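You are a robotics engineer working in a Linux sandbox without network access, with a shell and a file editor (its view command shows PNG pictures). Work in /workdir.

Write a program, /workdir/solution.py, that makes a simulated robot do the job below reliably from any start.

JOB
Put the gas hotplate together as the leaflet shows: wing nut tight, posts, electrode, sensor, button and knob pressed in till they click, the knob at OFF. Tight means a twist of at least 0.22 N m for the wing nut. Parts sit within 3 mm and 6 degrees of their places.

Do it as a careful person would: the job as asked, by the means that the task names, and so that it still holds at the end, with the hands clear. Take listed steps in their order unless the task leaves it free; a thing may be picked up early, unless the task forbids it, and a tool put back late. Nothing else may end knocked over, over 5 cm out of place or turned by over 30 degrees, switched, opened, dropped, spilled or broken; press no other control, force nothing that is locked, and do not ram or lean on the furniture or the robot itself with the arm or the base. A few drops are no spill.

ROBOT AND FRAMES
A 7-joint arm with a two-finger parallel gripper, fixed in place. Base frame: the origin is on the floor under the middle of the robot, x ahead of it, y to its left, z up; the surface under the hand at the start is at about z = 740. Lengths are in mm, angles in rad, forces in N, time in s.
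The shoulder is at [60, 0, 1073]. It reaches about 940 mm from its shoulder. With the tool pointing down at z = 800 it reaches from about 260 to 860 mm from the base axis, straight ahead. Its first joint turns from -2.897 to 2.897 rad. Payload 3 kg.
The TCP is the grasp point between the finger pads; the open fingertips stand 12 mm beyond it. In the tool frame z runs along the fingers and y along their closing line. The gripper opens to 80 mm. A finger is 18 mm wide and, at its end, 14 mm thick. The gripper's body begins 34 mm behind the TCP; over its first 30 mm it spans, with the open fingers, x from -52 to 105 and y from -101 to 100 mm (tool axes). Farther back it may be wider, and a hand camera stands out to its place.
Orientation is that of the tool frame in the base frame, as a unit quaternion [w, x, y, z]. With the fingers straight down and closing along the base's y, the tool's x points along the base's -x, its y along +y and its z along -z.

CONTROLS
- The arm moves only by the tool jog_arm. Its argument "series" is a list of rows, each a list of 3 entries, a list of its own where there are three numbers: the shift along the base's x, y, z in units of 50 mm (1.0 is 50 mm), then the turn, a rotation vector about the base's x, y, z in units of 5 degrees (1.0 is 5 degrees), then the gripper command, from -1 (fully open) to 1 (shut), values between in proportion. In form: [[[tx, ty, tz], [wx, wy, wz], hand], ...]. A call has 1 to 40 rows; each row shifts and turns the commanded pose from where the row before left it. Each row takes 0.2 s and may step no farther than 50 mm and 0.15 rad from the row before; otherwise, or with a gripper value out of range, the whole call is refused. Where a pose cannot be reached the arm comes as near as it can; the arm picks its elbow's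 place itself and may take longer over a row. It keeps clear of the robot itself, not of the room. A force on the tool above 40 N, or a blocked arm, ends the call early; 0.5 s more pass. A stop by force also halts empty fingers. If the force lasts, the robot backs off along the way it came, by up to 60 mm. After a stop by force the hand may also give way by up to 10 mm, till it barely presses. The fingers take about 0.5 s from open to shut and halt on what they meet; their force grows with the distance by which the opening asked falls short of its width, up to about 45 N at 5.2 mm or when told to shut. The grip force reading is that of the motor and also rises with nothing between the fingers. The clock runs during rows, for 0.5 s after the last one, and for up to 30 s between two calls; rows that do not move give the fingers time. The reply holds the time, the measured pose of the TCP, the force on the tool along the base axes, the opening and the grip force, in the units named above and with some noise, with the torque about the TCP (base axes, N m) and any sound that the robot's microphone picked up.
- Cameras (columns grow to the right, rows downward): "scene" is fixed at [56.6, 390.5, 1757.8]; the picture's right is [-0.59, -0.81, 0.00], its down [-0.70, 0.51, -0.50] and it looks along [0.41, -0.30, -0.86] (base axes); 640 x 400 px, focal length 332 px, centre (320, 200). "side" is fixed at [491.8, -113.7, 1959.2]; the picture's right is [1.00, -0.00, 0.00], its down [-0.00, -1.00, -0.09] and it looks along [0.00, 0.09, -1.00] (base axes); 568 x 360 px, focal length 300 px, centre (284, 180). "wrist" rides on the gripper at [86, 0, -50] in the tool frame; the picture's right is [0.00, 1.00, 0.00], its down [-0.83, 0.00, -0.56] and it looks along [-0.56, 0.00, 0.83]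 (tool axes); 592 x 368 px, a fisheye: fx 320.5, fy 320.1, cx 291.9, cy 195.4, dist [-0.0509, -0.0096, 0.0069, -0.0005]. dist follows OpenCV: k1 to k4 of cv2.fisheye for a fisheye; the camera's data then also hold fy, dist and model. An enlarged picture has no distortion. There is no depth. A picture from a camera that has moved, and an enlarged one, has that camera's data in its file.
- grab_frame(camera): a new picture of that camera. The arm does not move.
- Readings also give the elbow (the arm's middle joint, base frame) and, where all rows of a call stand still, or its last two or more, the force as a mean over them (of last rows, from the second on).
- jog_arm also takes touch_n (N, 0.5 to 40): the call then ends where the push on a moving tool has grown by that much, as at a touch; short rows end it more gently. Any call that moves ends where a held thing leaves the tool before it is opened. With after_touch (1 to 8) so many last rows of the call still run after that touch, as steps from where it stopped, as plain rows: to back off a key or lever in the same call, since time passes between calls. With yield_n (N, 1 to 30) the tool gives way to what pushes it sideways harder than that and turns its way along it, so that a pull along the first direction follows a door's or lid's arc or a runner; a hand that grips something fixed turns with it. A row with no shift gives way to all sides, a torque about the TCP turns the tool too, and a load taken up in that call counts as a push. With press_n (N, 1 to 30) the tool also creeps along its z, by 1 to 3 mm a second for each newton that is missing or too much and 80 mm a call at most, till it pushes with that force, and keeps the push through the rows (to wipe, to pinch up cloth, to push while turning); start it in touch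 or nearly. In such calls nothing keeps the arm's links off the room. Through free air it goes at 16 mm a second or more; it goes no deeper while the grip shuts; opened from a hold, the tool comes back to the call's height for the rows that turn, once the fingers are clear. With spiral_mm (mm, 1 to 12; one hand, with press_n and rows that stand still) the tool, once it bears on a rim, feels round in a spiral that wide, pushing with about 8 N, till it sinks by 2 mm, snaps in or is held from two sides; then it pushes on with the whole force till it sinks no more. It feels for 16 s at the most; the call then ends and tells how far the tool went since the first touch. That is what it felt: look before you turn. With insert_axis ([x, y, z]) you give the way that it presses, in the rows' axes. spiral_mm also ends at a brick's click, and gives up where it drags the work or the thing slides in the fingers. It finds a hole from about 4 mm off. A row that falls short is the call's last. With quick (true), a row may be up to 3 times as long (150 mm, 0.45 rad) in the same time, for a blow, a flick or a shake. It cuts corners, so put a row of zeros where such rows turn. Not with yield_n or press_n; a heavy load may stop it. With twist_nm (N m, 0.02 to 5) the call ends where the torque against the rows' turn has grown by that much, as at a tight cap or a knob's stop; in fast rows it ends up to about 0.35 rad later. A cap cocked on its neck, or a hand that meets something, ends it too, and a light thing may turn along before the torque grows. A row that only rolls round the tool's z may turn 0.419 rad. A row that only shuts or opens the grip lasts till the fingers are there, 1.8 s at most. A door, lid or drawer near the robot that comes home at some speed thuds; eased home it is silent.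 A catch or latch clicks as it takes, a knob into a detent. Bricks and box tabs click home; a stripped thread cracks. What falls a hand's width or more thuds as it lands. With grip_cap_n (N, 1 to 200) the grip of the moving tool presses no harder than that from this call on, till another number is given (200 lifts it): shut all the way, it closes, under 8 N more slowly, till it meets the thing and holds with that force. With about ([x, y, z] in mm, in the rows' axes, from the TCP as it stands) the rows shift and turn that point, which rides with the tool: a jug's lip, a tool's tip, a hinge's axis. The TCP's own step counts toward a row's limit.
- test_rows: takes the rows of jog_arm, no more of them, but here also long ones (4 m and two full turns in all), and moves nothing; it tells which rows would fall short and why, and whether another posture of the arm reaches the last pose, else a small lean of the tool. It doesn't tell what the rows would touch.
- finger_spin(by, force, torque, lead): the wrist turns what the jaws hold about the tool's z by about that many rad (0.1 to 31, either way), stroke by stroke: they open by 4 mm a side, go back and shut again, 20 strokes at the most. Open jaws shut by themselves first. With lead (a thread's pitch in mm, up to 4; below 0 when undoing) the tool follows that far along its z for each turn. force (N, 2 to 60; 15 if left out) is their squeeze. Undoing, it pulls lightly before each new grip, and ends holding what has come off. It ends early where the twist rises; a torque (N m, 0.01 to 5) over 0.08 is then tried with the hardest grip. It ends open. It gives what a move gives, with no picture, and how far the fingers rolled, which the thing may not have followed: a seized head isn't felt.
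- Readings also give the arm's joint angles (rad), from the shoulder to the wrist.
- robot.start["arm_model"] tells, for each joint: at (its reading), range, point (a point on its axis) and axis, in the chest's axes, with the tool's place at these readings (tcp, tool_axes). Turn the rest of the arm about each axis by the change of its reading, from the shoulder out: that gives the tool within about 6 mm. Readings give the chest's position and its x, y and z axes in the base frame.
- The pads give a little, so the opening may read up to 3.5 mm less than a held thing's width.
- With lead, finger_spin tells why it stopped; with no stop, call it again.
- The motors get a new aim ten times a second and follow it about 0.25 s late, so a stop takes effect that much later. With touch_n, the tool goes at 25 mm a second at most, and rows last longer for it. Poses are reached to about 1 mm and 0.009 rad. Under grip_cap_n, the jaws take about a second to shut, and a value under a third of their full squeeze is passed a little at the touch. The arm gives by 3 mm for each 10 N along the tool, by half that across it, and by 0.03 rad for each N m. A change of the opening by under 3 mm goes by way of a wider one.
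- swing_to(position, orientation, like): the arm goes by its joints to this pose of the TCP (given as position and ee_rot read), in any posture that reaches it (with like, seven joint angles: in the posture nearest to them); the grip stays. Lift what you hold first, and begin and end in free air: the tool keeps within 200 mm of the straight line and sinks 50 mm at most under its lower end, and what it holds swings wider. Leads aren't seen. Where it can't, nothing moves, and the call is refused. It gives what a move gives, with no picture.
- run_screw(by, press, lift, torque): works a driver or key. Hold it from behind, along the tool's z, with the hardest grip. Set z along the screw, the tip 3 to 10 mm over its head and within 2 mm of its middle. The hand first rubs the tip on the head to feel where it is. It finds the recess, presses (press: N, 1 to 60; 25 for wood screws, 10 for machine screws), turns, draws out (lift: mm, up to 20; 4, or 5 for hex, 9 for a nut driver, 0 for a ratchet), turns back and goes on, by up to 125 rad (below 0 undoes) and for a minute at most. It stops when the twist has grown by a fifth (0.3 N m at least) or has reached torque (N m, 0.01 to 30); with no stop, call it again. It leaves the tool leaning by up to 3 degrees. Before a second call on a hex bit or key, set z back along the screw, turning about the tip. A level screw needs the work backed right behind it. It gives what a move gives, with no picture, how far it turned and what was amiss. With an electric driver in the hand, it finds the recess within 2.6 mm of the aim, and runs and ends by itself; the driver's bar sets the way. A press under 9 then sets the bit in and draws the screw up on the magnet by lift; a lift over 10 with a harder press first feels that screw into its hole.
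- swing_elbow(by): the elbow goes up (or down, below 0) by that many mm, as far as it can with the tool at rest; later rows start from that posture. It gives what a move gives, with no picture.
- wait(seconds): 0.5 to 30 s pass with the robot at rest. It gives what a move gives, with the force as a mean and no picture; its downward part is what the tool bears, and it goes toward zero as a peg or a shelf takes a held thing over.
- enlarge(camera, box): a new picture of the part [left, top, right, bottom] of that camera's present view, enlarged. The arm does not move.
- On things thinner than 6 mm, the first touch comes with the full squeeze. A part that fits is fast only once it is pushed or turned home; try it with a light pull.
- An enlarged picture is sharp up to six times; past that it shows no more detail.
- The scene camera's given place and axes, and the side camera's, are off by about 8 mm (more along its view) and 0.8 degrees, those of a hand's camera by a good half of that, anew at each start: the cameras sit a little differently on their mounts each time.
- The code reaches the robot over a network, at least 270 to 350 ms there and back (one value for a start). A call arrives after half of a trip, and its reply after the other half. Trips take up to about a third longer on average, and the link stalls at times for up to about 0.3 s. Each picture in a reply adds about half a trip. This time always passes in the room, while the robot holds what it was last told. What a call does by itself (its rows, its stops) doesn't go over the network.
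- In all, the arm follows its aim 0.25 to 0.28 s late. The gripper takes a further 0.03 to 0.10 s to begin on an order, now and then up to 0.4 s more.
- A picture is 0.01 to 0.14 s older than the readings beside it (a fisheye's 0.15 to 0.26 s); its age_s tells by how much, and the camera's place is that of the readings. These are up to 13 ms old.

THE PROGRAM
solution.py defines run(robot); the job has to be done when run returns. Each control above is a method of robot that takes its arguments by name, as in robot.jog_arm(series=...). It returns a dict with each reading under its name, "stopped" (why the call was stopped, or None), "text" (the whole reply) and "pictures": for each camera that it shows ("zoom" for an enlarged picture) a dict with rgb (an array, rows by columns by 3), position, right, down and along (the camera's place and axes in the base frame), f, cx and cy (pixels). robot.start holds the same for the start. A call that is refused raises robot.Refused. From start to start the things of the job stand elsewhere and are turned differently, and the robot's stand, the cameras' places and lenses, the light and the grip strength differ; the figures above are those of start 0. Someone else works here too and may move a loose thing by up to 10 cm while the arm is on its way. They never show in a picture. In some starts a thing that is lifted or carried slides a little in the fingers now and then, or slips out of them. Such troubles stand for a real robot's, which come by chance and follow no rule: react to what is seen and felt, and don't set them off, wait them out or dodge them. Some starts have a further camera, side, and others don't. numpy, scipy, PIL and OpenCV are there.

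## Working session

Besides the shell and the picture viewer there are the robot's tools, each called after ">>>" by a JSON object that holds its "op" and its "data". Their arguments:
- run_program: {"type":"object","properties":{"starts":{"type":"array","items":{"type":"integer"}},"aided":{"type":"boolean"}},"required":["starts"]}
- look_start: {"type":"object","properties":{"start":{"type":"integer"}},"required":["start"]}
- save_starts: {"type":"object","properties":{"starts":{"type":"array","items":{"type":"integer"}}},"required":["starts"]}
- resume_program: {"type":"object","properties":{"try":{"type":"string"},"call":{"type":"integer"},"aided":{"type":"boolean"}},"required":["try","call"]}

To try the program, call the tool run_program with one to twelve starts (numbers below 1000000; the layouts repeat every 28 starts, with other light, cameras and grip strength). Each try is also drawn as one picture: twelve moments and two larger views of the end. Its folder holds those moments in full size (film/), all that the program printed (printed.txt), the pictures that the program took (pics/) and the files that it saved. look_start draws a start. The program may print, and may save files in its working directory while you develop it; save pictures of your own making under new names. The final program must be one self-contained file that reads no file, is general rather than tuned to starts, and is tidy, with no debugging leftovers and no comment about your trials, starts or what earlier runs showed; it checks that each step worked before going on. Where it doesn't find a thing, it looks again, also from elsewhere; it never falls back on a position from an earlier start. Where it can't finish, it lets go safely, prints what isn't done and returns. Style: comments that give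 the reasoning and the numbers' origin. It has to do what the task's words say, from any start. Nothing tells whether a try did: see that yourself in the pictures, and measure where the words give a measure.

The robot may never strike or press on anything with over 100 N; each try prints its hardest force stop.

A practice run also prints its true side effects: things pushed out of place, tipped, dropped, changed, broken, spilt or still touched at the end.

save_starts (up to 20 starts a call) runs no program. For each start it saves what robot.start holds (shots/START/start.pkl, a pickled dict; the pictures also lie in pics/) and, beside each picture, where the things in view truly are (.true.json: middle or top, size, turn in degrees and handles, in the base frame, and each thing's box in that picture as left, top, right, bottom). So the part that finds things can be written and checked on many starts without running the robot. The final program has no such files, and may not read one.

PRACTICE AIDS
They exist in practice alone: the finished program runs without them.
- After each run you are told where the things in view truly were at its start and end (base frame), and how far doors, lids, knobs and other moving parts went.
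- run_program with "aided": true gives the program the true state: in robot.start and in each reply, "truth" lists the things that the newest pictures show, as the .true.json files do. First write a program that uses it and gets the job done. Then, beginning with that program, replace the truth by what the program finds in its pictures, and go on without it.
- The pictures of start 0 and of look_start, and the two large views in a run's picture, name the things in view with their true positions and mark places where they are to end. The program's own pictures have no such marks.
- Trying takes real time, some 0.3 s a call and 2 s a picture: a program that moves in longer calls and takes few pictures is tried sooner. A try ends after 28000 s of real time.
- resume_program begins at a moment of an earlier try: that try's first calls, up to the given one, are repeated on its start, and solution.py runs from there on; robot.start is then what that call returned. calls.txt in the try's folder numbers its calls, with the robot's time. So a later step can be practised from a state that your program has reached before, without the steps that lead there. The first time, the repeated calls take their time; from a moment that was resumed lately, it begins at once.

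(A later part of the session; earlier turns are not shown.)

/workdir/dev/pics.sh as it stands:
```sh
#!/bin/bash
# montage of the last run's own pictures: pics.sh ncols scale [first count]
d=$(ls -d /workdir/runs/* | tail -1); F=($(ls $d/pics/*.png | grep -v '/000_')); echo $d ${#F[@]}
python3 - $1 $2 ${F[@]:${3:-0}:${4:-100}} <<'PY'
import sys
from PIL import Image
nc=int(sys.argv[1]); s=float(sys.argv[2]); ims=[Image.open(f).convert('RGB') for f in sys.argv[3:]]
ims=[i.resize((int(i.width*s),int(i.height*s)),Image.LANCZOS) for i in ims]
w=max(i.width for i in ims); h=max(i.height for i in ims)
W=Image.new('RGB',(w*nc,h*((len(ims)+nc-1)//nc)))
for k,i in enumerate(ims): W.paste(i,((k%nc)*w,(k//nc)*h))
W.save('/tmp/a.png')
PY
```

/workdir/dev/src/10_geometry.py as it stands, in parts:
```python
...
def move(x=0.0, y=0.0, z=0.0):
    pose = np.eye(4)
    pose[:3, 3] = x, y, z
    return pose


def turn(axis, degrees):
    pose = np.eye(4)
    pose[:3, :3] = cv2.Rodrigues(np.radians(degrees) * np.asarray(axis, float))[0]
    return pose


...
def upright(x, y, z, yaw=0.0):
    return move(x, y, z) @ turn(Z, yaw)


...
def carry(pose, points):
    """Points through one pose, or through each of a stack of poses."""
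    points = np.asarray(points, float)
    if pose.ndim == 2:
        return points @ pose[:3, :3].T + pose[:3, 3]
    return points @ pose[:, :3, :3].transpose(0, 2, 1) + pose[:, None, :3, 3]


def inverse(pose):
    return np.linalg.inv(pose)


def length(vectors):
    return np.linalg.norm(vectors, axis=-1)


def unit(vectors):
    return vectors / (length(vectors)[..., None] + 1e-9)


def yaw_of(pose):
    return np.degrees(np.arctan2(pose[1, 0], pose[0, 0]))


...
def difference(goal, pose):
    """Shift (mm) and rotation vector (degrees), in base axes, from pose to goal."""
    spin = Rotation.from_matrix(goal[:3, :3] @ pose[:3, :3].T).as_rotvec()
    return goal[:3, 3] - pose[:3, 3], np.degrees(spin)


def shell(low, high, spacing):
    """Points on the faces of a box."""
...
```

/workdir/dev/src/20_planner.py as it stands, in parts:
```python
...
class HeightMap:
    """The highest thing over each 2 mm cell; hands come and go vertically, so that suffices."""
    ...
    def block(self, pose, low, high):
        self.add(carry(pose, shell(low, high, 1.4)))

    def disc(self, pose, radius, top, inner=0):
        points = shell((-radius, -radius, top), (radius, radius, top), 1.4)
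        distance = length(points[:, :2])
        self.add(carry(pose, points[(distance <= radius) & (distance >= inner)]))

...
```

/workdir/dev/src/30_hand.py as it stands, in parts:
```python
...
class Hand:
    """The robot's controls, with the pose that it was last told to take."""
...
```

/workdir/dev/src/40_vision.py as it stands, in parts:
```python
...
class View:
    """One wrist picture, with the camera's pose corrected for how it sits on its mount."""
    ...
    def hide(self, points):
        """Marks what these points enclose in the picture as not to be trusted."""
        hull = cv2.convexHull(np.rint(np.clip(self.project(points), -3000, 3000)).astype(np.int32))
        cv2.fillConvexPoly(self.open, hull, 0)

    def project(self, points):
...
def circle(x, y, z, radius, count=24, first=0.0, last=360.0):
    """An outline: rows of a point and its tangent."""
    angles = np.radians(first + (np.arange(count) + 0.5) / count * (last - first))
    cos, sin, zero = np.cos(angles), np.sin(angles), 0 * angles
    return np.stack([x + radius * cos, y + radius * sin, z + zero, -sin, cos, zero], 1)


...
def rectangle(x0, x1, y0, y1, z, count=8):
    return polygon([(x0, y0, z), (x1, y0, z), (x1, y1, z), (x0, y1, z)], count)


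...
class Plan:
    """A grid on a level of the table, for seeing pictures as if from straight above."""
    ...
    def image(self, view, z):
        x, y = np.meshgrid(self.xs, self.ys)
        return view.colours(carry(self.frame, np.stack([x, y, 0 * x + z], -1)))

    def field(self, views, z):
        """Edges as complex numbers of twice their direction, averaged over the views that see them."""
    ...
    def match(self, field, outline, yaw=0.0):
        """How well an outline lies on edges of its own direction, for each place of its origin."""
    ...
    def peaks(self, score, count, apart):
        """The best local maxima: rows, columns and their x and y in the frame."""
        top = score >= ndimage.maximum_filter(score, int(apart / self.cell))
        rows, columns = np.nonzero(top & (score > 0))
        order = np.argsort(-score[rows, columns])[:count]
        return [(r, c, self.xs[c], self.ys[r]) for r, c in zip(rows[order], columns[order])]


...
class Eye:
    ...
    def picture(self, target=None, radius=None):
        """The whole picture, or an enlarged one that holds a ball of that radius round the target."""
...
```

```bash
cd /workdir/dev/src; cat > 50_drum.py <<'E'
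# ---------------------------------------------------------------- the drum
# Sizes of all parts were measured in close-ups. The drum's frame stands on the table under
# its stud, with x pointing away from the control box; heights count from the table.

def polar(radius, bearing):
    return radius * np.cos(np.radians(bearing)), radius * np.sin(np.radians(bearing))


WHITE_SOCKET, COPPER_SOCKET = polar(72, 180), polar(72, -60)
POST_SOCKETS = [polar(118, bearing) for bearing in (0, -120, 120)]
ARM_BEARINGS = (30, -30, 90, -90, 150, -150)
SPARK_STEM, VALVE_SHAFT = (-172.5, -34.0), (-172.5, 25.0)
RIM = circle(0, 0, 77, 133.5, 72)
PANEL = rectangle(-211.5, -142.2, -61.5, 61.5, 59.2, 12)


def drum_outline(eye):
    """Rim, control panel and the mouths of those sockets that the wall does not hide."""
    parts = [circle(*WHITE_SOCKET, 40.4, 9, 16), circle(*WHITE_SOCKET, 39.9, 3.5, 10),
             circle(*COPPER_SOCKET, 40.4, 9, 16), circle(*COPPER_SOCKET, 39.9, 2.5, 10)]
    for socket in POST_SOCKETS:
        parts += [circle(*socket, 34, 11, 16), circle(*socket, 33.5, 4.1, 10)]
    inside = np.vstack(parts + [PANEL])
    at_rim = inside[:, :3] + (eye - inside[:, :3]) * (77 - inside[:, 2:3]) / (eye[2] - inside[:, 2:3])
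    visible = (length(at_rim[:, :2]) < 133) == (length(inside[:, :2]) < 133)
    return np.vstack([inside[visible], RIM[::2]])


def spot_drum(view):
    """The drum in a wide picture: a rim-sized ring with a white panel beside it; or None."""
    plan = Plan(move(z=TABLE), (100, 1100), (-850, 850), 2.5)
    score = ndimage.gaussian_filter(plan.match(plan.field([view], 77), circle(0, 0, 0, 133.5, 200)), 0.8)
    panel = shell((-203, -53, 59), (-150, 53, 59), 12)
    found = []
    for _, _, x, y in plan.peaks(score, 5, 40):
        poses = np.array([upright(x, y, TABLE, yaw) for yaw in range(0, 360, 2)])
        colours, seen = view.colours(carry(poses, panel))
        whiteness = ndimage.gaussian_filter1d((np.sqrt(colours.min(2)) * seen).mean(1), 1.5, mode="wrap")
        found.append(fit([view], drum_outline, poses[whiteness.argmax()], sigmas=(3, 2, 1.5, 1, 0.7)))
    pose, support = max(found, key=lambda f: f[1], default=(None, 0))
    return pose if support > 0.4 else None


def add_drum(world, drum):
    """Wall, floor, stud, sockets, saddles and control box."""
    world.disc(drum, 136, 78, inner=132)
    world.disc(drum, 133, 23)
    world.disc(drum, 5, 88)
    for socket in (WHITE_SOCKET, COPPER_SOCKET, *POST_SOCKETS):
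        world.disc(drum @ move(*socket), 11, 42 if np.hypot(*socket) < 100 else 36)
    for bearing in ARM_BEARINGS:
        world.block(drum @ turn(Z, bearing), (94, -13, 40), (108, 13, 66))
    world.block(drum, (-212, -62, 50), (-130, 62, 60))
    world.block(drum, (-172, -86, 30), (-158, -60, 45))  # the gas nipple
    for stem in (SPARK_STEM, VALVE_SHAFT):
        world.disc(drum @ move(*stem), 5, 73)


E
cat > ../d1.py <<'E'
def run(robot):
    import pickle
    np.set_printoptions(precision=2,suppress=True,linewidth=200)
    hand=Hand(robot); eye=Eye(hand); world=HeightMap(); world.heights[:]=1000
    log={}
    def keep(k,v):
        log.setdefault(k,[]).append(dict(picture={a:b for a,b in v.picture.items()},pose=hand.pose,width=hand.width)); return v
    eye.aim(world,(560,0,TABLE),640,[0]); v=keep('high',eye.picture())
    drum=spot_drum(v); print('drum',drum[:3,3],yaw_of(drum))
    def mk():
        w=HeightMap(); add_drum(w,drum); w.block(drum,(230,-20,0),(400,520,265)); w.block(drum,(-140,-430,0),(130,-320,90)); return w
    world=mk(); y0=yaw_of(drum); views=[]
    for yaw,tilt,dist in ((0,0,330),(-90,25,260),(0,35,250),(90,25,260),(180,0,250)):
        c=carry(drum,(-35,0,45)); eye.aim(world,c,dist,[y0+yaw],tilt); views.append(keep('cal',eye.picture(c,190)))
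    drum,s,eye.mount=fit(views,drum_outline,drum,(20,20,0.3,.01,.01,5),(12,9,6,4,2.5,1.5,1,1,.7),eye.mount)
    print('cal',drum[:3,3],yaw_of(drum),s,eye.mount[:3,3],difference(eye.mount,np.eye(4))[1]); log['drum']=drum; log['mount']=eye.mount
    world=mk()
    for x,y in ((170,-60),(130,-220),(130,-400),(-10,-310),(-170,-400),(-170,-220),(-200,-20),(-170,230),(-170,480),(60,480),(60,230)):
        try:
            eye.aim(world,carry(drum,(x,y,0)),360,[y0]); keep('survey',eye.picture())
        except Trouble as e: print(x,y,e)
    T={}
    def truth():
        for c in ('scene','wrist'):
            for t in robot.grab_frame(camera=c)['truth']: T[t['name'],tuple(t['centre'])]=t
    eye.aim(world,carry(drum,(0,-100,0)),640,[y0]); truth(); keep('high',eye.picture())
    eye.aim(world,carry(drum,(-100,350,0)),500,[y0]); truth(); keep('high',eye.picture())
    log['truth']=list(T.values())
    for i,t in enumerate(sorted(T.values(),key=lambda t:carry(inverse(drum),t['centre'])[1])):
        n=t['name']
        if any(k in n for k in('drum','post','sensor')): continue
        c=np.array(t['centre']); r=75 if 'arm' in n else 230 if 'crepe' in n else 130 if 'electrode' in n else 50
        for ys,tilt in (([t['yaw']+90,t['yaw']-90],25),(None,-22)) if 'arm' in n else (([y0],0),([y0+60,y0-60],30)):
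            try:
                yy=eye.aim(world,c,400 if 'crepe' in n else 260 if 'electrode' in n else 190,ys or [yy],tilt); keep(('close',n,tuple(c)),eye.picture(c,r))
            except Trouble as e: print(n,c,e)
    pickle.dump(log,open('log.pkl','wb'))
E
cat > ../build.sh <<'E'
#!/bin/bash
cd /workdir; cat dev/src/*.py $@ > solution.py; python3 -m pyflakes solution.py 2>/dev/null; python3 -c "import ast;ast.parse(open('solution.py').read())"
E
chmod +x ../build.sh; cd /workdir; dev/build.sh dev/d1.py
```

```text
(no output)
```

>>> {"op": "run_program", "data": {"starts": [3], "aided": true}}

```text
start 3: the program ran to its end; ended at 147 s after 91 calls; force stops 0; side effects: none; picture: runs/019_start3/film.png
truly, at the start (base frame, mm): gas hotplate drum middle [577.0, -40.0, 784.0], turned -90.0 degrees; burner hub middle [405.0, 172.0, 754.0], turned 153.0 degrees; burner arm middle [402.0, -350.0, 747.0], turned 95.0 degrees; burner arm middle [384.0, -238.0, 747.0], turned 93.0 degrees; burner arm middle [785.0, -260.0, 747.0], turned -163.0 degrees; burner arm middle [796.0, -3.0, 747.0], turned -107.0 degrees; burner arm middle [521.0, -468.0, 747.0], turned 180.0 degrees; burner arm middle [649.0, -250.0, 762.0], turned 105.0 degrees; burner cover middle [397.0, 499.0, 745.0], turned 102.0 degrees; crepe plate middle [633.0, 350.0, 752.0], turned -96.0 degrees; wing nut middle [371.0, 287.0, 749.0], turned -175.0 degrees; plate post middle [593.0, -385.0, 788.0], turned -95.0 degrees; plate post middle [638.0, -389.0, 788.0], turned -95.0 degrees; plate post middle [683.0, -393.0, 788.0], turned -95.0 degrees; spark electrode middle [548.0, -381.0, 776.0], turned -95.0 degrees; flame sensor middle [504.0, -378.0, 776.0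], turned -95.0 degrees
truly, at the end (base frame, mm): gas hotplate drum middle [577.0, -40.0, 784.0], turned -90.0 degrees; burner hub middle [405.0, 172.0, 754.0], turned 153.0 degrees; burner arm middle [402.0, -350.0, 747.0], turned 95.0 degrees; burner arm middle [384.0, -238.0, 747.0], turned 93.0 degrees; burner arm middle [785.0, -260.0, 747.0], turned -163.0 degrees; burner arm middle [796.0, -3.0, 747.0], turned -107.0 degrees; burner arm middle [521.0, -468.0, 747.0], turned 180.0 degrees; burner arm middle [649.0, -250.0, 762.0], turned 105.0 degrees; burner cover middle [397.0, 499.0, 745.0], turned 102.0 degrees; crepe plate middle [633.0, 350.0, 752.0], turned -96.0 degrees; wing nut middle [371.0, 287.0, 749.0], turned -175.0 degrees; plate post middle [593.0, -385.0, 788.0], turned -95.0 degrees; plate post middle [638.0, -389.0, 788.0], turned -95.0 degrees; plate post middle [683.0, -393.0, 788.0], turned -95.0 degrees; spark electrode middle [548.0, -381.0, 776.0], turned -95.0 degrees; flame sensor middle [504.0, -378.0, 776.0], turned -95.0 degrees
drum [617.13 -40.41 740.  ] 0.26546806067477413
cal [615.71 -39.24 739.53] -0.34380897741377964 0.7034797928565207 [ 5.43 -2.75 -5.92] [-0.1  -0.39  0.51]
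burner arm [796.  -3. 747.] the camera cannot be brought there
```

```bash
cd /workdir; d=$(ls -d runs/* | tail -1); ls $d; tail -1 $d/calls.txt; dev/pics.sh 8 0.4 0 48
```

```text
calls.txt
film
film.png
log.pkl
pics
printed.txt
solution.py
91 146.5 s enlarge
/workdir/runs/019_start3 44
```

View /tmp/a.png

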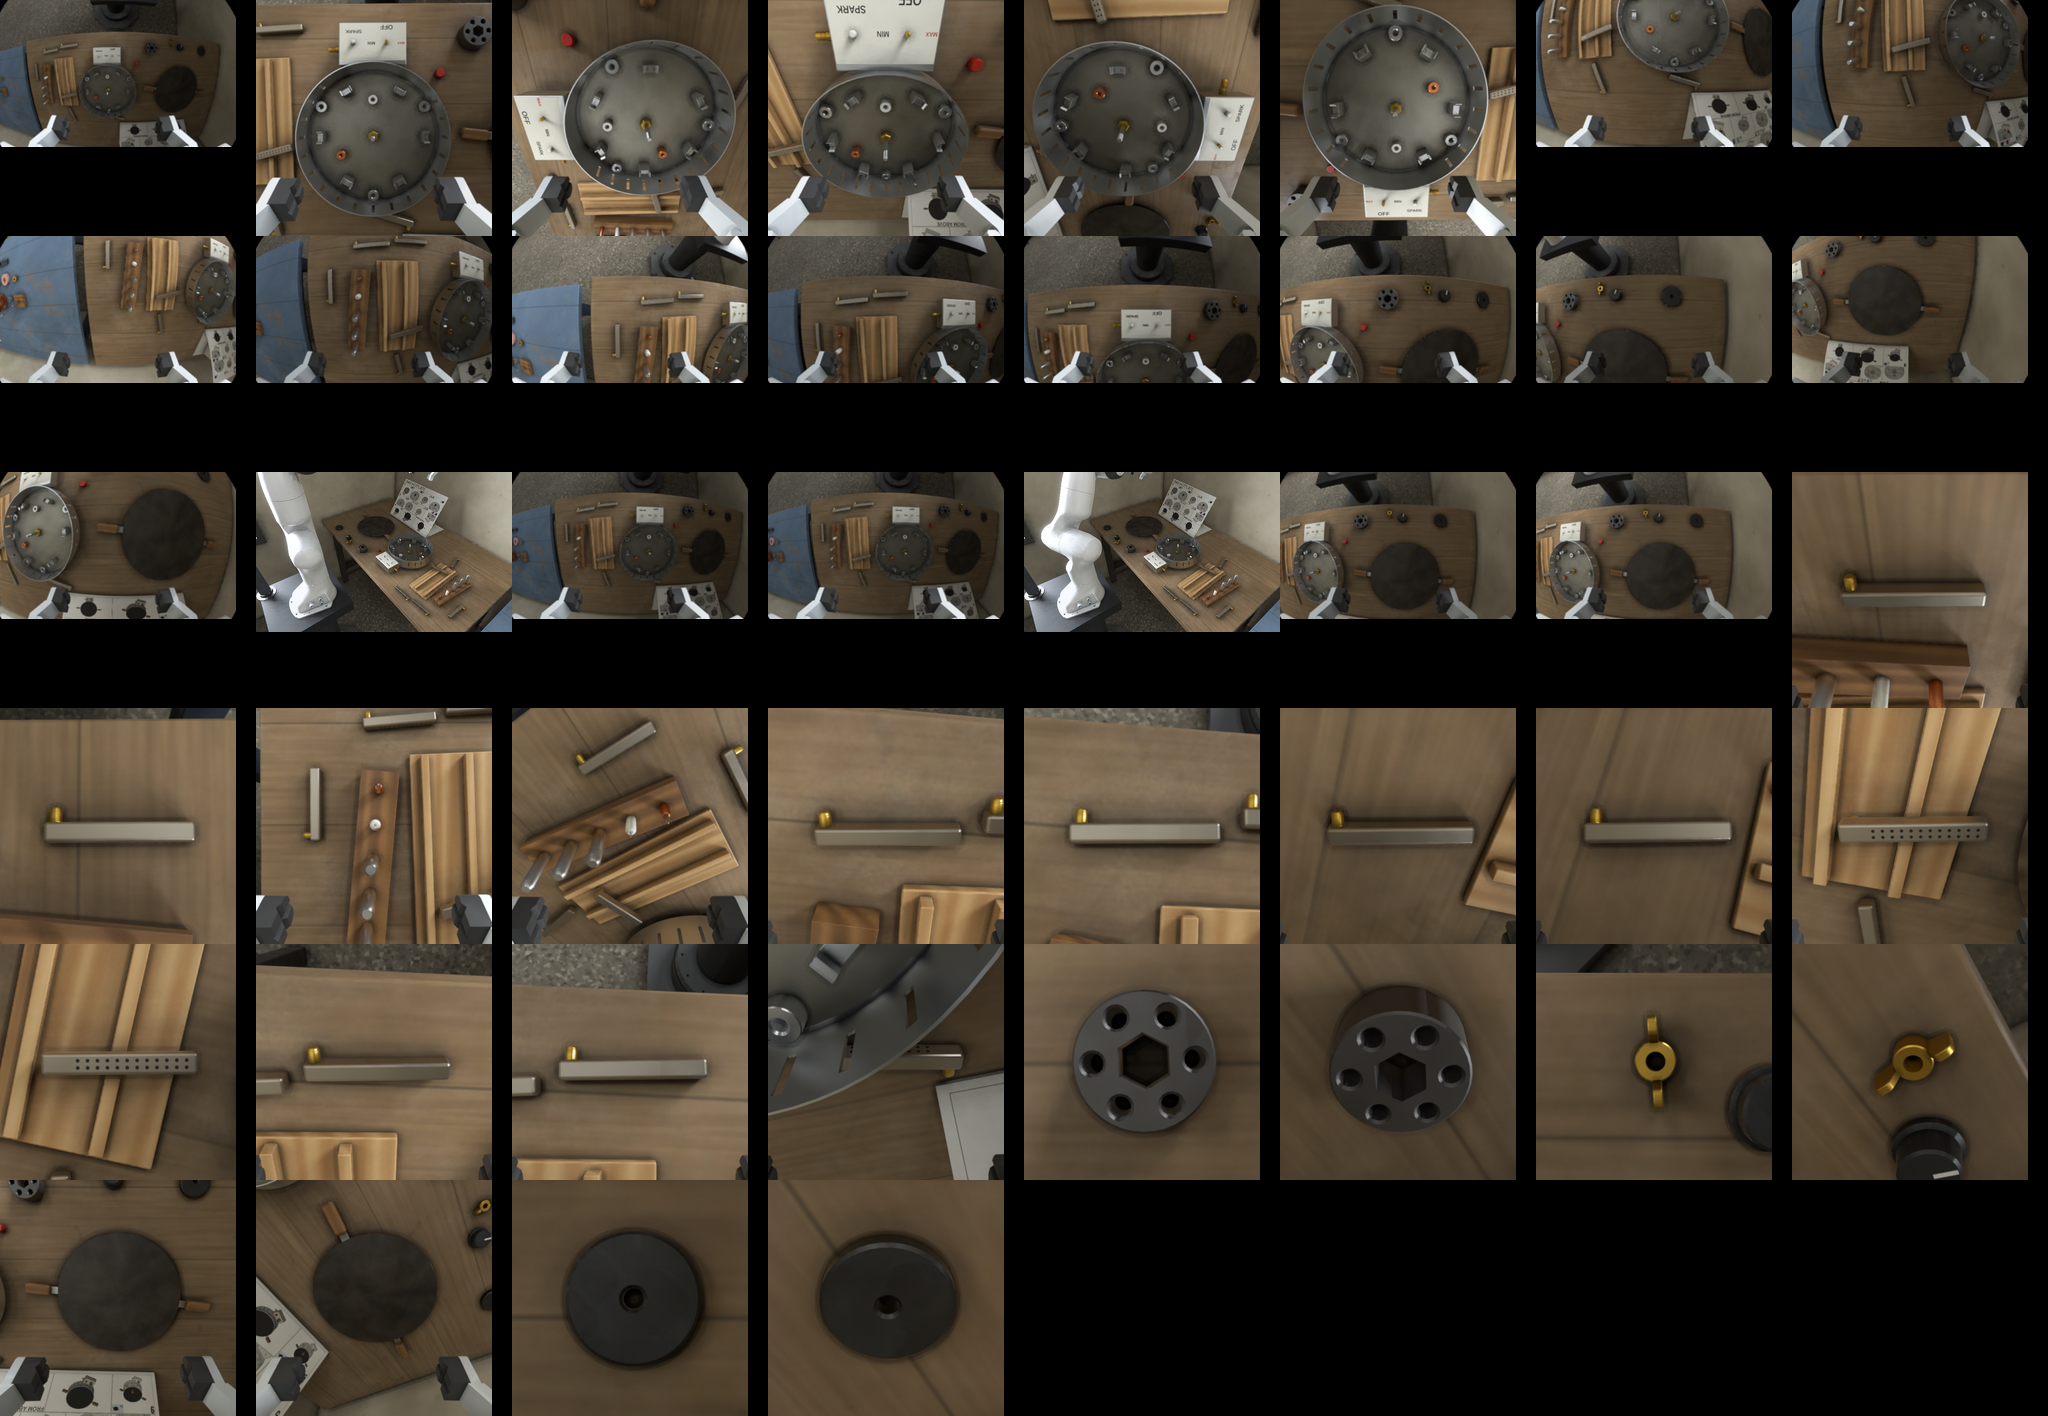

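>>> {"op": "run_program", "data": {"starts": [0,1,2,5,7,9,10], "aided": true}}

```text
start 0: the program ran to its end; ended at 141 s after 84 calls; force stops 0; side effects: none; picture: runs/020_start0/film.png
truly, at the start (base frame, mm): gas hotplate drum middle [583.0, -110.0, 784.0], turned -91.0 degrees; burner hub middle [386.0, 81.0, 754.0], turned -75.0 degrees; burner arm middle [395.0, -299.0, 747.0], turned 166.0 degrees; burner arm middle [626.0, -528.0, 747.0], turned 130.0 degrees; burner arm middle [798.0, -392.0, 747.0], turned -167.0 degrees; burner arm middle [352.0, -146.0, 747.0], turned 62.0 degrees; burner arm middle [587.0, -309.0, 762.0], turned -119.0 degrees; burner arm middle [736.0, -325.0, 751.0], turned 5.0 degrees; burner cover middle [393.0, 428.0, 745.0], turned -42.0 degrees; crepe plate middle [624.0, 279.0, 752.0], turned -93.0 degrees; wing nut middle [394.0, 238.0, 749.0], turned -71.0 degrees; plate post middle [565.0, -444.0, 788.0], turned -94.0 degrees; plate post middle [609.0, -448.0, 788.0], turned -94.0 degrees; plate post middle [654.0, -451.0, 788.0], turned -94.0 degrees; spark electrode middle [520.0, -441.0, 776.0], turned -94.0 degrees; flame sensor middle [475.0, -438.0, 776.0], turned -94.0 degrees
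truly, at the end (base frame, mm): gas hotplate drum middle [583.0, -110.0, 784.0], turned -91.0 degrees; burner hub middle [386.0, 81.0, 754.0], turned -75.0 degrees; burner arm middle [395.0, -299.0, 747.0], turned 166.0 degrees; burner arm middle [626.0, -528.0, 747.0], turned 130.0 degrees; burner arm middle [798.0, -392.0, 747.0], turned -167.0 degrees; burner arm middle [352.0, -146.0, 747.0], turned 62.0 degrees; burner arm middle [587.0, -309.0, 762.0], turned -119.0 degrees; burner arm middle [736.0, -325.0, 751.0], turned 5.0 degrees; burner cover middle [393.0, 428.0, 745.0], turned -42.0 degrees; crepe plate middle [624.0, 279.0, 752.0], turned -93.0 degrees; wing nut middle [394.0, 238.0, 749.0], turned -71.0 degrees; plate post middle [565.0, -444.0, 788.0], turned -94.0 degrees; plate post middle [609.0, -448.0, 788.0], turned -94.0 degrees; plate post middle [654.0, -451.0, 788.0], turned -94.0 degrees; gas knob middle [425.0, 326.0, 751.0], turned 32.0 degrees
drum [ 626.68 -111.29  740.  ] -0.7907197749530056
cal [ 621.72 -110.23  739.94] -0.536657818088162 0.7841053773664891 [ 2.01 -4.65 -0.15] [ 0.13 -0.11 -0.18]
burner arm [ 798. -392.  747.] the camera cannot be brought there
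burner arm [ 736. -325.  751.] the camera cannot be brought there

start 1: the program ran to its end; ended at 143 s after 84 calls; force stops 0; side effects: none; picture: runs/020_start1/film.png
truly, at the start (base frame, mm): gas hotplate drum middle [485.0, -259.0, 784.0], turned -135.0 degrees; burner hub middle [518.0, 68.0, 754.0], turned 142.0 degrees; burner arm middle [276.0, -347.0, 759.0], turned 35.0 degrees; burner arm middle [294.0, -445.0, 762.0], turned -96.0 degrees; burner arm middle [388.0, -663.0, 747.0], turned -11.0 degrees; burner arm middle [497.0, -543.0, 747.0], turned 78.0 degrees; burner arm middle [371.0, -493.0, 762.0], turned -136.0 degrees; burner arm middle [402.0, -524.0, 762.0], turned -136.0 degrees; burner cover middle [775.0, 264.0, 745.0], turned -136.0 degrees; crepe plate middle [795.0, -31.0, 752.0], turned -142.0 degrees; wing nut middle [617.0, 115.0, 749.0], turned -153.0 degrees; plate post middle [201.0, -539.0, 788.0], turned -153.0 degrees; plate post middle [221.0, -579.0, 788.0], turned -153.0 degrees; plate post middle [242.0, -619.0, 788.0], turned -153.0 degrees; spark electrode middle [180.0, -499.0, 776.0], turned -153.0 degrees; flame sensor middle [159.0, -459.0, 776.0], turned -153.0 degrees
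truly, at the end (base frame, mm): gas hotplate drum middle [485.0, -259.0, 784.0], turned -135.0 degrees; burner hub middle [518.0, 68.0, 754.0], turned 142.0 degrees; burner arm middle [276.0, -347.0, 759.0], turned 35.0 degrees; burner arm middle [294.0, -445.0, 762.0], turned -96.0 degrees; burner arm middle [388.0, -663.0, 747.0], turned -11.0 degrees; burner arm middle [497.0, -543.0, 747.0], turned 78.0 degrees; burner arm middle [371.0, -493.0, 762.0], turned -136.0 degrees; burner arm middle [402.0, -524.0, 762.0], turned -136.0 degrees; burner cover middle [775.0, 264.0, 745.0], turned -136.0 degrees; crepe plate middle [795.0, -31.0, 752.0], turned -142.0 degrees; wing nut middle [617.0, 115.0, 749.0], turned -153.0 degrees; plate post middle [201.0, -539.0, 788.0], turned -153.0 degrees; plate post middle [221.0, -579.0, 788.0], turned -153.0 degrees; plate post middle [242.0, -619.0, 788.0], turned -153.0 degrees; gas knob middle [663.0, 169.0, 751.0], turned 24.0 degrees
drum [ 524.11 -284.98  740.  ] -44.83880836067221
cal [ 512.72 -286.18  740.03] -45.45831443043589 0.7629388151385614 [ 2.91  0.4  -2.93] [ 1.06 -0.34  0.52]
burner arm [ 388. -663.  747.] the camera cannot be brought there
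burner arm [ 497. -543.  747.] the camera cannot be brought there

start 2: the program ran to its end; ended at 144 s after 87 calls; force stops 0; side effects: none; picture: runs/020_start2/film.png
truly, at the start (base frame, mm): gas hotplate drum middle [450.0, -365.0, 784.0], turned -135.0 degrees; burner hub middle [479.0, -104.0, 754.0], turned -101.0 degrees; burner arm middle [116.0, -463.0, 747.0], turned -39.0 degrees; burner arm middle [418.0, -683.0, 747.0], turned -152.0 degrees; burner arm middle [206.0, -367.0, 747.0], turned -76.0 degrees; burner arm middle [251.0, -543.0, 762.0], turned -71.0 degrees; burner arm middle [297.0, -476.0, 752.0], turned 108.0 degrees; burner arm middle [368.0, -650.0, 762.0], turned 54.0 degrees; burner cover middle [725.0, 151.0, 745.0], turned -37.0 degrees; crepe plate middle [752.0, -141.0, 752.0], turned -137.0 degrees; wing nut middle [592.0, -45.0, 749.0], turned -102.0 degrees; plate post middle [208.0, -654.0, 788.0], turned -148.0 degrees; plate post middle [232.0, -692.0, 788.0], turned -148.0 degrees; plate post middle [256.0, -730.0, 788.0], turned -148.0 degrees; spark electrode middle [184.0, -616.0, 776.0], turned -148.0 degrees; flame sensor middle [160.0, -578.0, 776.0], turned -148.0 degrees
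truly, at the end (base frame, mm): gas hotplate drum middle [450.0, -365.0, 784.0], turned -135.0 degrees; burner hub middle [479.0, -104.0, 754.0], turned -101.0 degrees; burner arm middle [116.0, -463.0, 747.0], turned -39.0 degrees; burner arm middle [418.0, -683.0, 747.0], turned -152.0 degrees; burner arm middle [206.0, -367.0, 747.0], turned -76.0 degrees; burner arm middle [251.0, -543.0, 762.0], turned -71.0 degrees; burner arm middle [297.0, -476.0, 752.0], turned 108.0 degrees; burner arm middle [368.0, -650.0, 762.0], turned 54.0 degrees; burner cover middle [725.0, 151.0, 745.0], turned -37.0 degrees; crepe plate middle [752.0, -141.0, 752.0], turned -137.0 degrees; wing nut middle [592.0, -45.0, 749.0], turned -102.0 degrees; plate post middle [208.0, -654.0, 788.0], turned -148.0 degrees; plate post middle [232.0, -692.0, 788.0], turned -148.0 degrees; plate post middle [256.0, -730.0, 788.0], turned -148.0 degrees; spark electrode middle [184.0, -616.0, 776.0], turned -148.0 degrees; flame sensor middle [160.0, -578.0, 776.0], turned -148.0 degrees
drum [ 483.98 -387.99  740.  ] -45.00092091209934
cal [ 477.32 -392.02  740.52] -45.33881225806142 0.7731743196608242 [ 0.89 -5.61 -9.63] [-0.   -0.11  0.19]
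burner arm [ 368. -650.  762.] the camera cannot be brought there

start 5: the program ran to its end; ended at 142 s after 82 calls; force stops 0; side effects: none; picture: runs/020_start5/film.png
truly, at the start (base frame, mm): gas hotplate drum middle [507.0, 379.0, 784.0], turned -45.0 degrees; burner hub middle [233.0, 434.0, 754.0], turned 100.0 degrees; burner arm middle [571.0, 84.0, 751.0], turned -13.0 degrees; burner arm middle [638.0, 187.0, 762.0], turned -47.0 degrees; burner arm middle [671.0, 217.0, 762.0], turned -47.0 degrees; burner arm middle [688.0, 273.0, 761.0], turned -35.0 degrees; burner arm middle [852.0, 322.0, 747.0], turned -88.0 degrees; burner arm middle [780.0, 375.0, 752.0], turned 51.0 degrees; burner cover middle [80.0, 646.0, 745.0], turned -41.0 degrees; crepe plate middle [296.0, 702.0, 752.0], turned -44.0 degrees; wing nut middle [166.0, 528.0, 749.0], turned 98.0 degrees; plate post middle [791.0, 112.0, 788.0], turned -40.0 degrees; plate post middle [820.0, 146.0, 788.0], turned -40.0 degrees; plate post middle [849.0, 181.0, 788.0], turned -40.0 degrees; spark electrode middle [763.0, 77.0, 776.0], turned -40.0 degrees; flame sensor middle [734.0, 43.0, 776.0], turned -40.0 degrees
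truly, at the end (base frame, mm): gas hotplate drum middle [507.0, 379.0, 784.0], turned -45.0 degrees; burner hub middle [233.0, 434.0, 754.0], turned 100.0 degrees; burner arm middle [571.0, 84.0, 751.0], turned -13.0 degrees; burner arm middle [638.0, 187.0, 762.0], turned -47.0 degrees; burner arm middle [671.0, 217.0, 762.0], turned -47.0 degrees; burner arm middle [688.0, 273.0, 761.0], turned -35.0 degrees; burner arm middle [852.0, 322.0, 747.0], turned -88.0 degrees; burner arm middle [780.0, 375.0, 752.0], turned 51.0 degrees; burner cover middle [80.0, 646.0, 745.0], turned -41.0 degrees; crepe plate middle [296.0, 702.0, 752.0], turned -44.0 degrees; wing nut middle [166.0, 528.0, 749.0], turned 98.0 degrees; plate post middle [791.0, 112.0, 788.0], turned -40.0 degrees; plate post middle [820.0, 146.0, 788.0], turned -40.0 degrees; plate post middle [849.0, 181.0, 788.0], turned -40.0 degrees; spark electrode middle [763.0, 77.0, 776.0], turned -40.0 degrees; flame sensor middle [734.0, 43.0, 776.0], turned -40.0 degrees
drum [536.16 404.53 740.  ] 44.944129402160534
cal [534.53 407.19 739.51] 45.12826168149309 0.7333360141460387 [-1.48 -0.14  2.67] [ 0.23  0.46 -0.18]
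130 -400 the camera cannot be brought there
burner arm [852. 322. 747.] the camera cannot be brought there
burner arm [688. 273. 761.] the camera cannot be brought there

start 7: the program ran to its end; ended at 139 s after 85 calls; force stops 0; side effects: none; picture: runs/020_start7/film.png
truly, at the start (base frame, mm): gas hotplate drum middle [542.0, 344.0, 784.0], turned -45.0 degrees; burner hub middle [248.0, 369.0, 754.0], turned 101.0 degrees; burner arm middle [634.0, 38.0, 747.0], turned 163.0 degrees; burner arm middle [555.0, 79.0, 747.0], turned 31.0 degrees; burner arm middle [701.0, -21.0, 747.0], turned 55.0 degrees; burner arm middle [771.0, 413.0, 747.0], turned -88.0 degrees; burner arm middle [734.0, 328.0, 747.0], turned 29.0 degrees; burner arm middle [775.0, 195.0, 762.0], turned 31.0 degrees; burner cover middle [53.0, 578.0, 745.0], turned -92.0 degrees; crepe plate middle [262.0, 676.0, 752.0], turned 131.0 degrees; wing nut middle [204.0, 460.0, 749.0], turned 104.0 degrees; plate post middle [836.0, 111.0, 788.0], turned -60.0 degrees; plate post middle [875.0, 133.0, 788.0], turned -60.0 degrees; plate post middle [914.0, 155.0, 788.0], turned -60.0 degrees; spark electrode middle [797.0, 89.0, 776.0], turned -60.0 degrees; flame sensor middle [757.0, 67.0, 776.0], turned -60.0 degrees
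truly, at the end (base frame, mm): gas hotplate drum middle [542.0, 344.0, 784.0], turned -45.0 degrees; burner hub middle [248.0, 369.0, 754.0], turned 101.0 degrees; burner arm middle [634.0, 38.0, 747.0], turned 163.0 degrees; burner arm middle [555.0, 79.0, 747.0], turned 31.0 degrees; burner arm middle [701.0, -21.0, 747.0], turned 55.0 degrees; burner arm middle [771.0, 413.0, 747.0], turned -88.0 degrees; burner arm middle [734.0, 328.0, 747.0], turned 29.0 degrees; burner arm middle [775.0, 195.0, 762.0], turned 31.0 degrees; burner cover middle [53.0, 578.0, 745.0], turned -92.0 degrees; crepe plate middle [262.0, 676.0, 752.0], turned 131.0 degrees; wing nut middle [204.0, 460.0, 749.0], turned 104.0 degrees; plate post middle [836.0, 111.0, 788.0], turned -60.0 degrees; plate post middle [875.0, 133.0, 788.0], turned -60.0 degrees; plate post middle [914.0, 155.0, 788.0], turned -60.0 degrees; spark electrode middle [797.0, 89.0, 776.0], turned -60.0 degrees; flame sensor middle [757.0, 67.0, 776.0], turned -60.0 degrees
drum [573.78 366.33 740.  ] 44.59345344846949
cal [570.04 371.43 739.98] 44.81742063957706 0.7536522722700549 [-0.68  5.78 -7.2 ] [ 0.61  0.03 -0.47]
130 -400 the camera cannot be brought there
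burner arm [771. 413. 747.] the camera cannot be brought there

start 9: the program ran to its end; ended at 134 s after 82 calls; force stops 0; side effects: none; picture: runs/020_start9/film.png
truly, at the start (base frame, mm): gas hotplate drum middle [692.0, -2.0, 784.0], turned -89.0 degrees; burner hub middle [471.0, 268.0, 754.0], turned -94.0 degrees; burner arm middle [631.0, -233.0, 755.0], turned 6.0 degrees; burner arm middle [826.0, -423.0, 747.0], turned -82.0 degrees; burner arm middle [502.0, -286.0, 747.0], turned 43.0 degrees; burner arm middle [474.0, -3.0, 747.0], turned 68.0 degrees; burner arm middle [791.0, -188.0, 751.0], turned 163.0 degrees; burner arm middle [901.0, -272.0, 747.0], turned -34.0 degrees; burner cover middle [532.0, 617.0, 745.0], turned -116.0 degrees; crepe plate middle [733.0, 396.0, 752.0], turned 88.0 degrees; wing nut middle [551.0, 219.0, 749.0], turned -95.0 degrees; plate post middle [710.0, -335.0, 788.0], turned -90.0 degrees; plate post middle [755.0, -335.0, 788.0], turned -90.0 degrees; plate post middle [800.0, -335.0, 788.0], turned -90.0 degrees; spark electrode middle [665.0, -335.0, 776.0], turned -90.0 degrees; flame sensor middle [620.0, -335.0, 776.0], turned -90.0 degrees
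truly, at the end (base frame, mm): gas hotplate drum middle [692.0, -2.0, 784.0], turned -89.0 degrees; burner hub middle [471.0, 268.0, 754.0], turned -94.0 degrees; burner arm middle [631.0, -233.0, 755.0], turned 6.0 degrees; burner arm middle [826.0, -423.0, 747.0], turned -82.0 degrees; burner arm middle [502.0, -286.0, 747.0], turned 43.0 degrees; burner arm middle [474.0, -3.0, 747.0], turned 68.0 degrees; burner arm middle [791.0, -188.0, 751.0], turned 163.0 degrees; burner arm middle [901.0, -272.0, 747.0], turned -34.0 degrees; burner cover middle [532.0, 617.0, 745.0], turned -116.0 degrees; crepe plate middle [733.0, 396.0, 752.0], turned 88.0 degrees; plate post middle [710.0, -335.0, 788.0], turned -90.0 degrees; plate post middle [755.0, -335.0, 788.0], turned -90.0 degrees; plate post middle [800.0, -335.0, 788.0], turned -90.0 degrees; spark electrode middle [665.0, -335.0, 776.0], turned -90.0 degrees; gas knob middle [477.0, 381.0, 751.0], turned 64.0 degrees
drum [730.54  -0.05 740.  ] 1.1681970262464
cal [730.17  -1.34 739.77] 1.269603318037566 0.749372209221294 [-0.05 -1.44 -1.54] [ 0.08 -0.2  -0.08]
130 -400 the camera cannot be brought there
60 480 the camera cannot be brought there
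burner arm [ 826. -423.  747.] the camera cannot be brought there
burner arm [ 901. -272.  747.] the camera cannot be brought there

start 10: the program ran to its end; ended at 143 s after 87 calls; force stops 0; side effects: none; picture: runs/020_start10/film.png
truly, at the start (base frame, mm): gas hotplate drum middle [415.0, -401.0, 784.0], turned -135.0 degrees; burner hub middle [439.0, -125.0, 754.0], turned -90.0 degrees; burner arm middle [140.0, -466.0, 747.0], turned 27.0 degrees; burner arm middle [274.0, -450.0, 751.0], turned -43.0 degrees; burner arm middle [180.0, -736.0, 747.0], turned -53.0 degrees; burner arm middle [201.0, -540.0, 762.0], turned -107.0 degrees; burner arm middle [347.0, -732.0, 751.0], turned -4.0 degrees; burner arm middle [396.0, -647.0, 754.0], turned -44.0 degrees; burner cover middle [656.0, 21.0, 745.0], turned -142.0 degrees; crepe plate middle [732.0, -145.0, 752.0], turned -138.0 degrees; wing nut middle [555.0, -35.0, 749.0], turned 78.0 degrees; plate post middle [194.0, -668.0, 788.0], turned -135.0 degrees; plate post middle [226.0, -700.0, 788.0], turned -135.0 degrees; plate post middle [258.0, -732.0, 788.0], turned -135.0 degrees; spark electrode middle [162.0, -636.0, 776.0], turned -135.0 degrees; flame sensor middle [131.0, -605.0, 776.0], turned -135.0 degrees
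truly, at the end (base frame, mm): gas hotplate drum middle [415.0, -401.0, 784.0], turned -135.0 degrees; burner hub middle [439.0, -125.0, 754.0], turned -90.0 degrees; burner arm middle [140.0, -466.0, 747.0], turned 27.0 degrees; burner arm middle [274.0, -450.0, 751.0], turned -43.0 degrees; burner arm middle [180.0, -736.0, 747.0], turned -53.0 degrees; burner arm middle [201.0, -540.0, 762.0], turned -107.0 degrees; burner arm middle [347.0, -732.0, 751.0], turned -4.0 degrees; burner arm middle [396.0, -647.0, 754.0], turned -44.0 degrees; burner cover middle [656.0, 21.0, 745.0], turned -142.0 degrees; crepe plate middle [732.0, -145.0, 752.0], turned -138.0 degrees; wing nut middle [555.0, -35.0, 749.0], turned 78.0 degrees; plate post middle [194.0, -668.0, 788.0], turned -135.0 degrees; plate post middle [226.0, -700.0, 788.0], turned -135.0 degrees; plate post middle [258.0, -732.0, 788.0], turned -135.0 degrees; spark electrode middle [162.0, -636.0, 776.0], turned -135.0 degrees; flame sensor middle [131.0, -605.0, 776.0], turned -135.0 degrees
drum [ 446.22 -426.09  740.  ] -45.01157618069141
cal [ 442.29 -428.5   740.19] -45.38104711530844 0.7170342925151945 [ 2.27 -0.05 -2.62] [ 0.33 -0.36  0.25]
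burner arm [ 180. -736.  747.] the camera cannot be brought there
burner arm [ 347. -732.  751.] the camera cannot be brought there
```

```bash
cd /workdir; ls -d runs/* | tail -8
```

```text
runs/019_start3
runs/020_start0
runs/020_start1
runs/020_start10
runs/020_start2
runs/020_start5
runs/020_start7
runs/020_start9
```

```bash
cd /workdir; cat > dev/off.py <<'E'
import glob,pickle,time,types,sys
from PIL import Image
exec(''.join(open(f).read() for f in sorted(glob.glob('/workdir/dev/src/*.py'))))
np.set_printoptions(precision=1,suppress=True,linewidth=200)
LOGS={int(f.split('start')[1].split('/')[0]):f for f in glob.glob('/workdir/runs/0[12][09]_start*/log.pkl')}
def mkview(d,mount): return View(d['picture'],mount,types.SimpleNamespace(pose=d['pose'],width=d['width']))
def load(n):
    L=pickle.load(open(LOGS[n],'rb'))
    for k in L:
        if isinstance(L[k],list) and k!='truth': L[k]=[mkview(d,L['mount']) for d in L[k]]
    return L
def mont(ims,nc,out='/tmp/a.png',scale=1):
    ims=[np.clip(i,0,255).astype(np.uint8) for i in ims]
    if scale!=1: ims=[cv2.resize(i,None,fx=scale,fy=scale,interpolation=cv2.INTER_AREA) for i in ims]
    h=max(i.shape[0] for i in ims); w=max(i.shape[1] for i in ims)
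    W=np.zeros((h*((len(ims)+nc-1)//nc),w*nc,3),np.uint8)
    for k,i in enumerate(ims):
        if i.ndim==2: i=np.dstack([i]*3)
        W[k//nc*h:k//nc*h+i.shape[0],k%nc*w:k%nc*w+i.shape[1]]=i
    Image.fromarray(W).save(out)
def draw(v,outline,pose,im=None,col=(255,0,255)):
    im=v.rgb.copy() if im is None else im
    for u in v.project(carry(pose,outline(carry(inverse(pose),v.pose[:3,3]))[:,:3])):
        if np.abs(u).max()<5000: cv2.circle(im,(int(round(u[0]*16)),int(round(u[1]*16))),14,col,-1,cv2.LINE_AA,4)
    return im
E
cat > /tmp/t.py <<'E'
exec(open('/workdir/dev/off.py').read())
ims=[]
for n in sorted(LOGS):
    L=load(n); plan=Plan(L['drum'],(-330,440),(-560,780),1.6)
    x,y=np.meshgrid(plan.xs,plan.ys); P=carry(L['drum'],np.stack([x,y,0*x+5],-1))
    tot=0;W=0
    for v in L['survey']+L['high']:
        c,s=plan.image(v,5); d=P-v.pose[:3,3]; w=s*(np.abs(d[...,2])/length(d))**30/length(d)**4*1e9*(unit(d)@v.pose[:3,2]>.6)+1e-12
        c=c*120/np.median(c[s&(unit(d)@v.pose[:3,2]>.9)][:,0])
        tot=tot+c*w[...,None]; W=W+w
    im=np.ascontiguousarray((tot/W[...,None]).clip(0,255).astype(np.uint8)); cv2.putText(im,str(n),(5,25),0,1,(255,255,0),2); ims.append(im)
mont(ims,4)
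E
python3 /tmp/t.py
```

```text
(no output)
```

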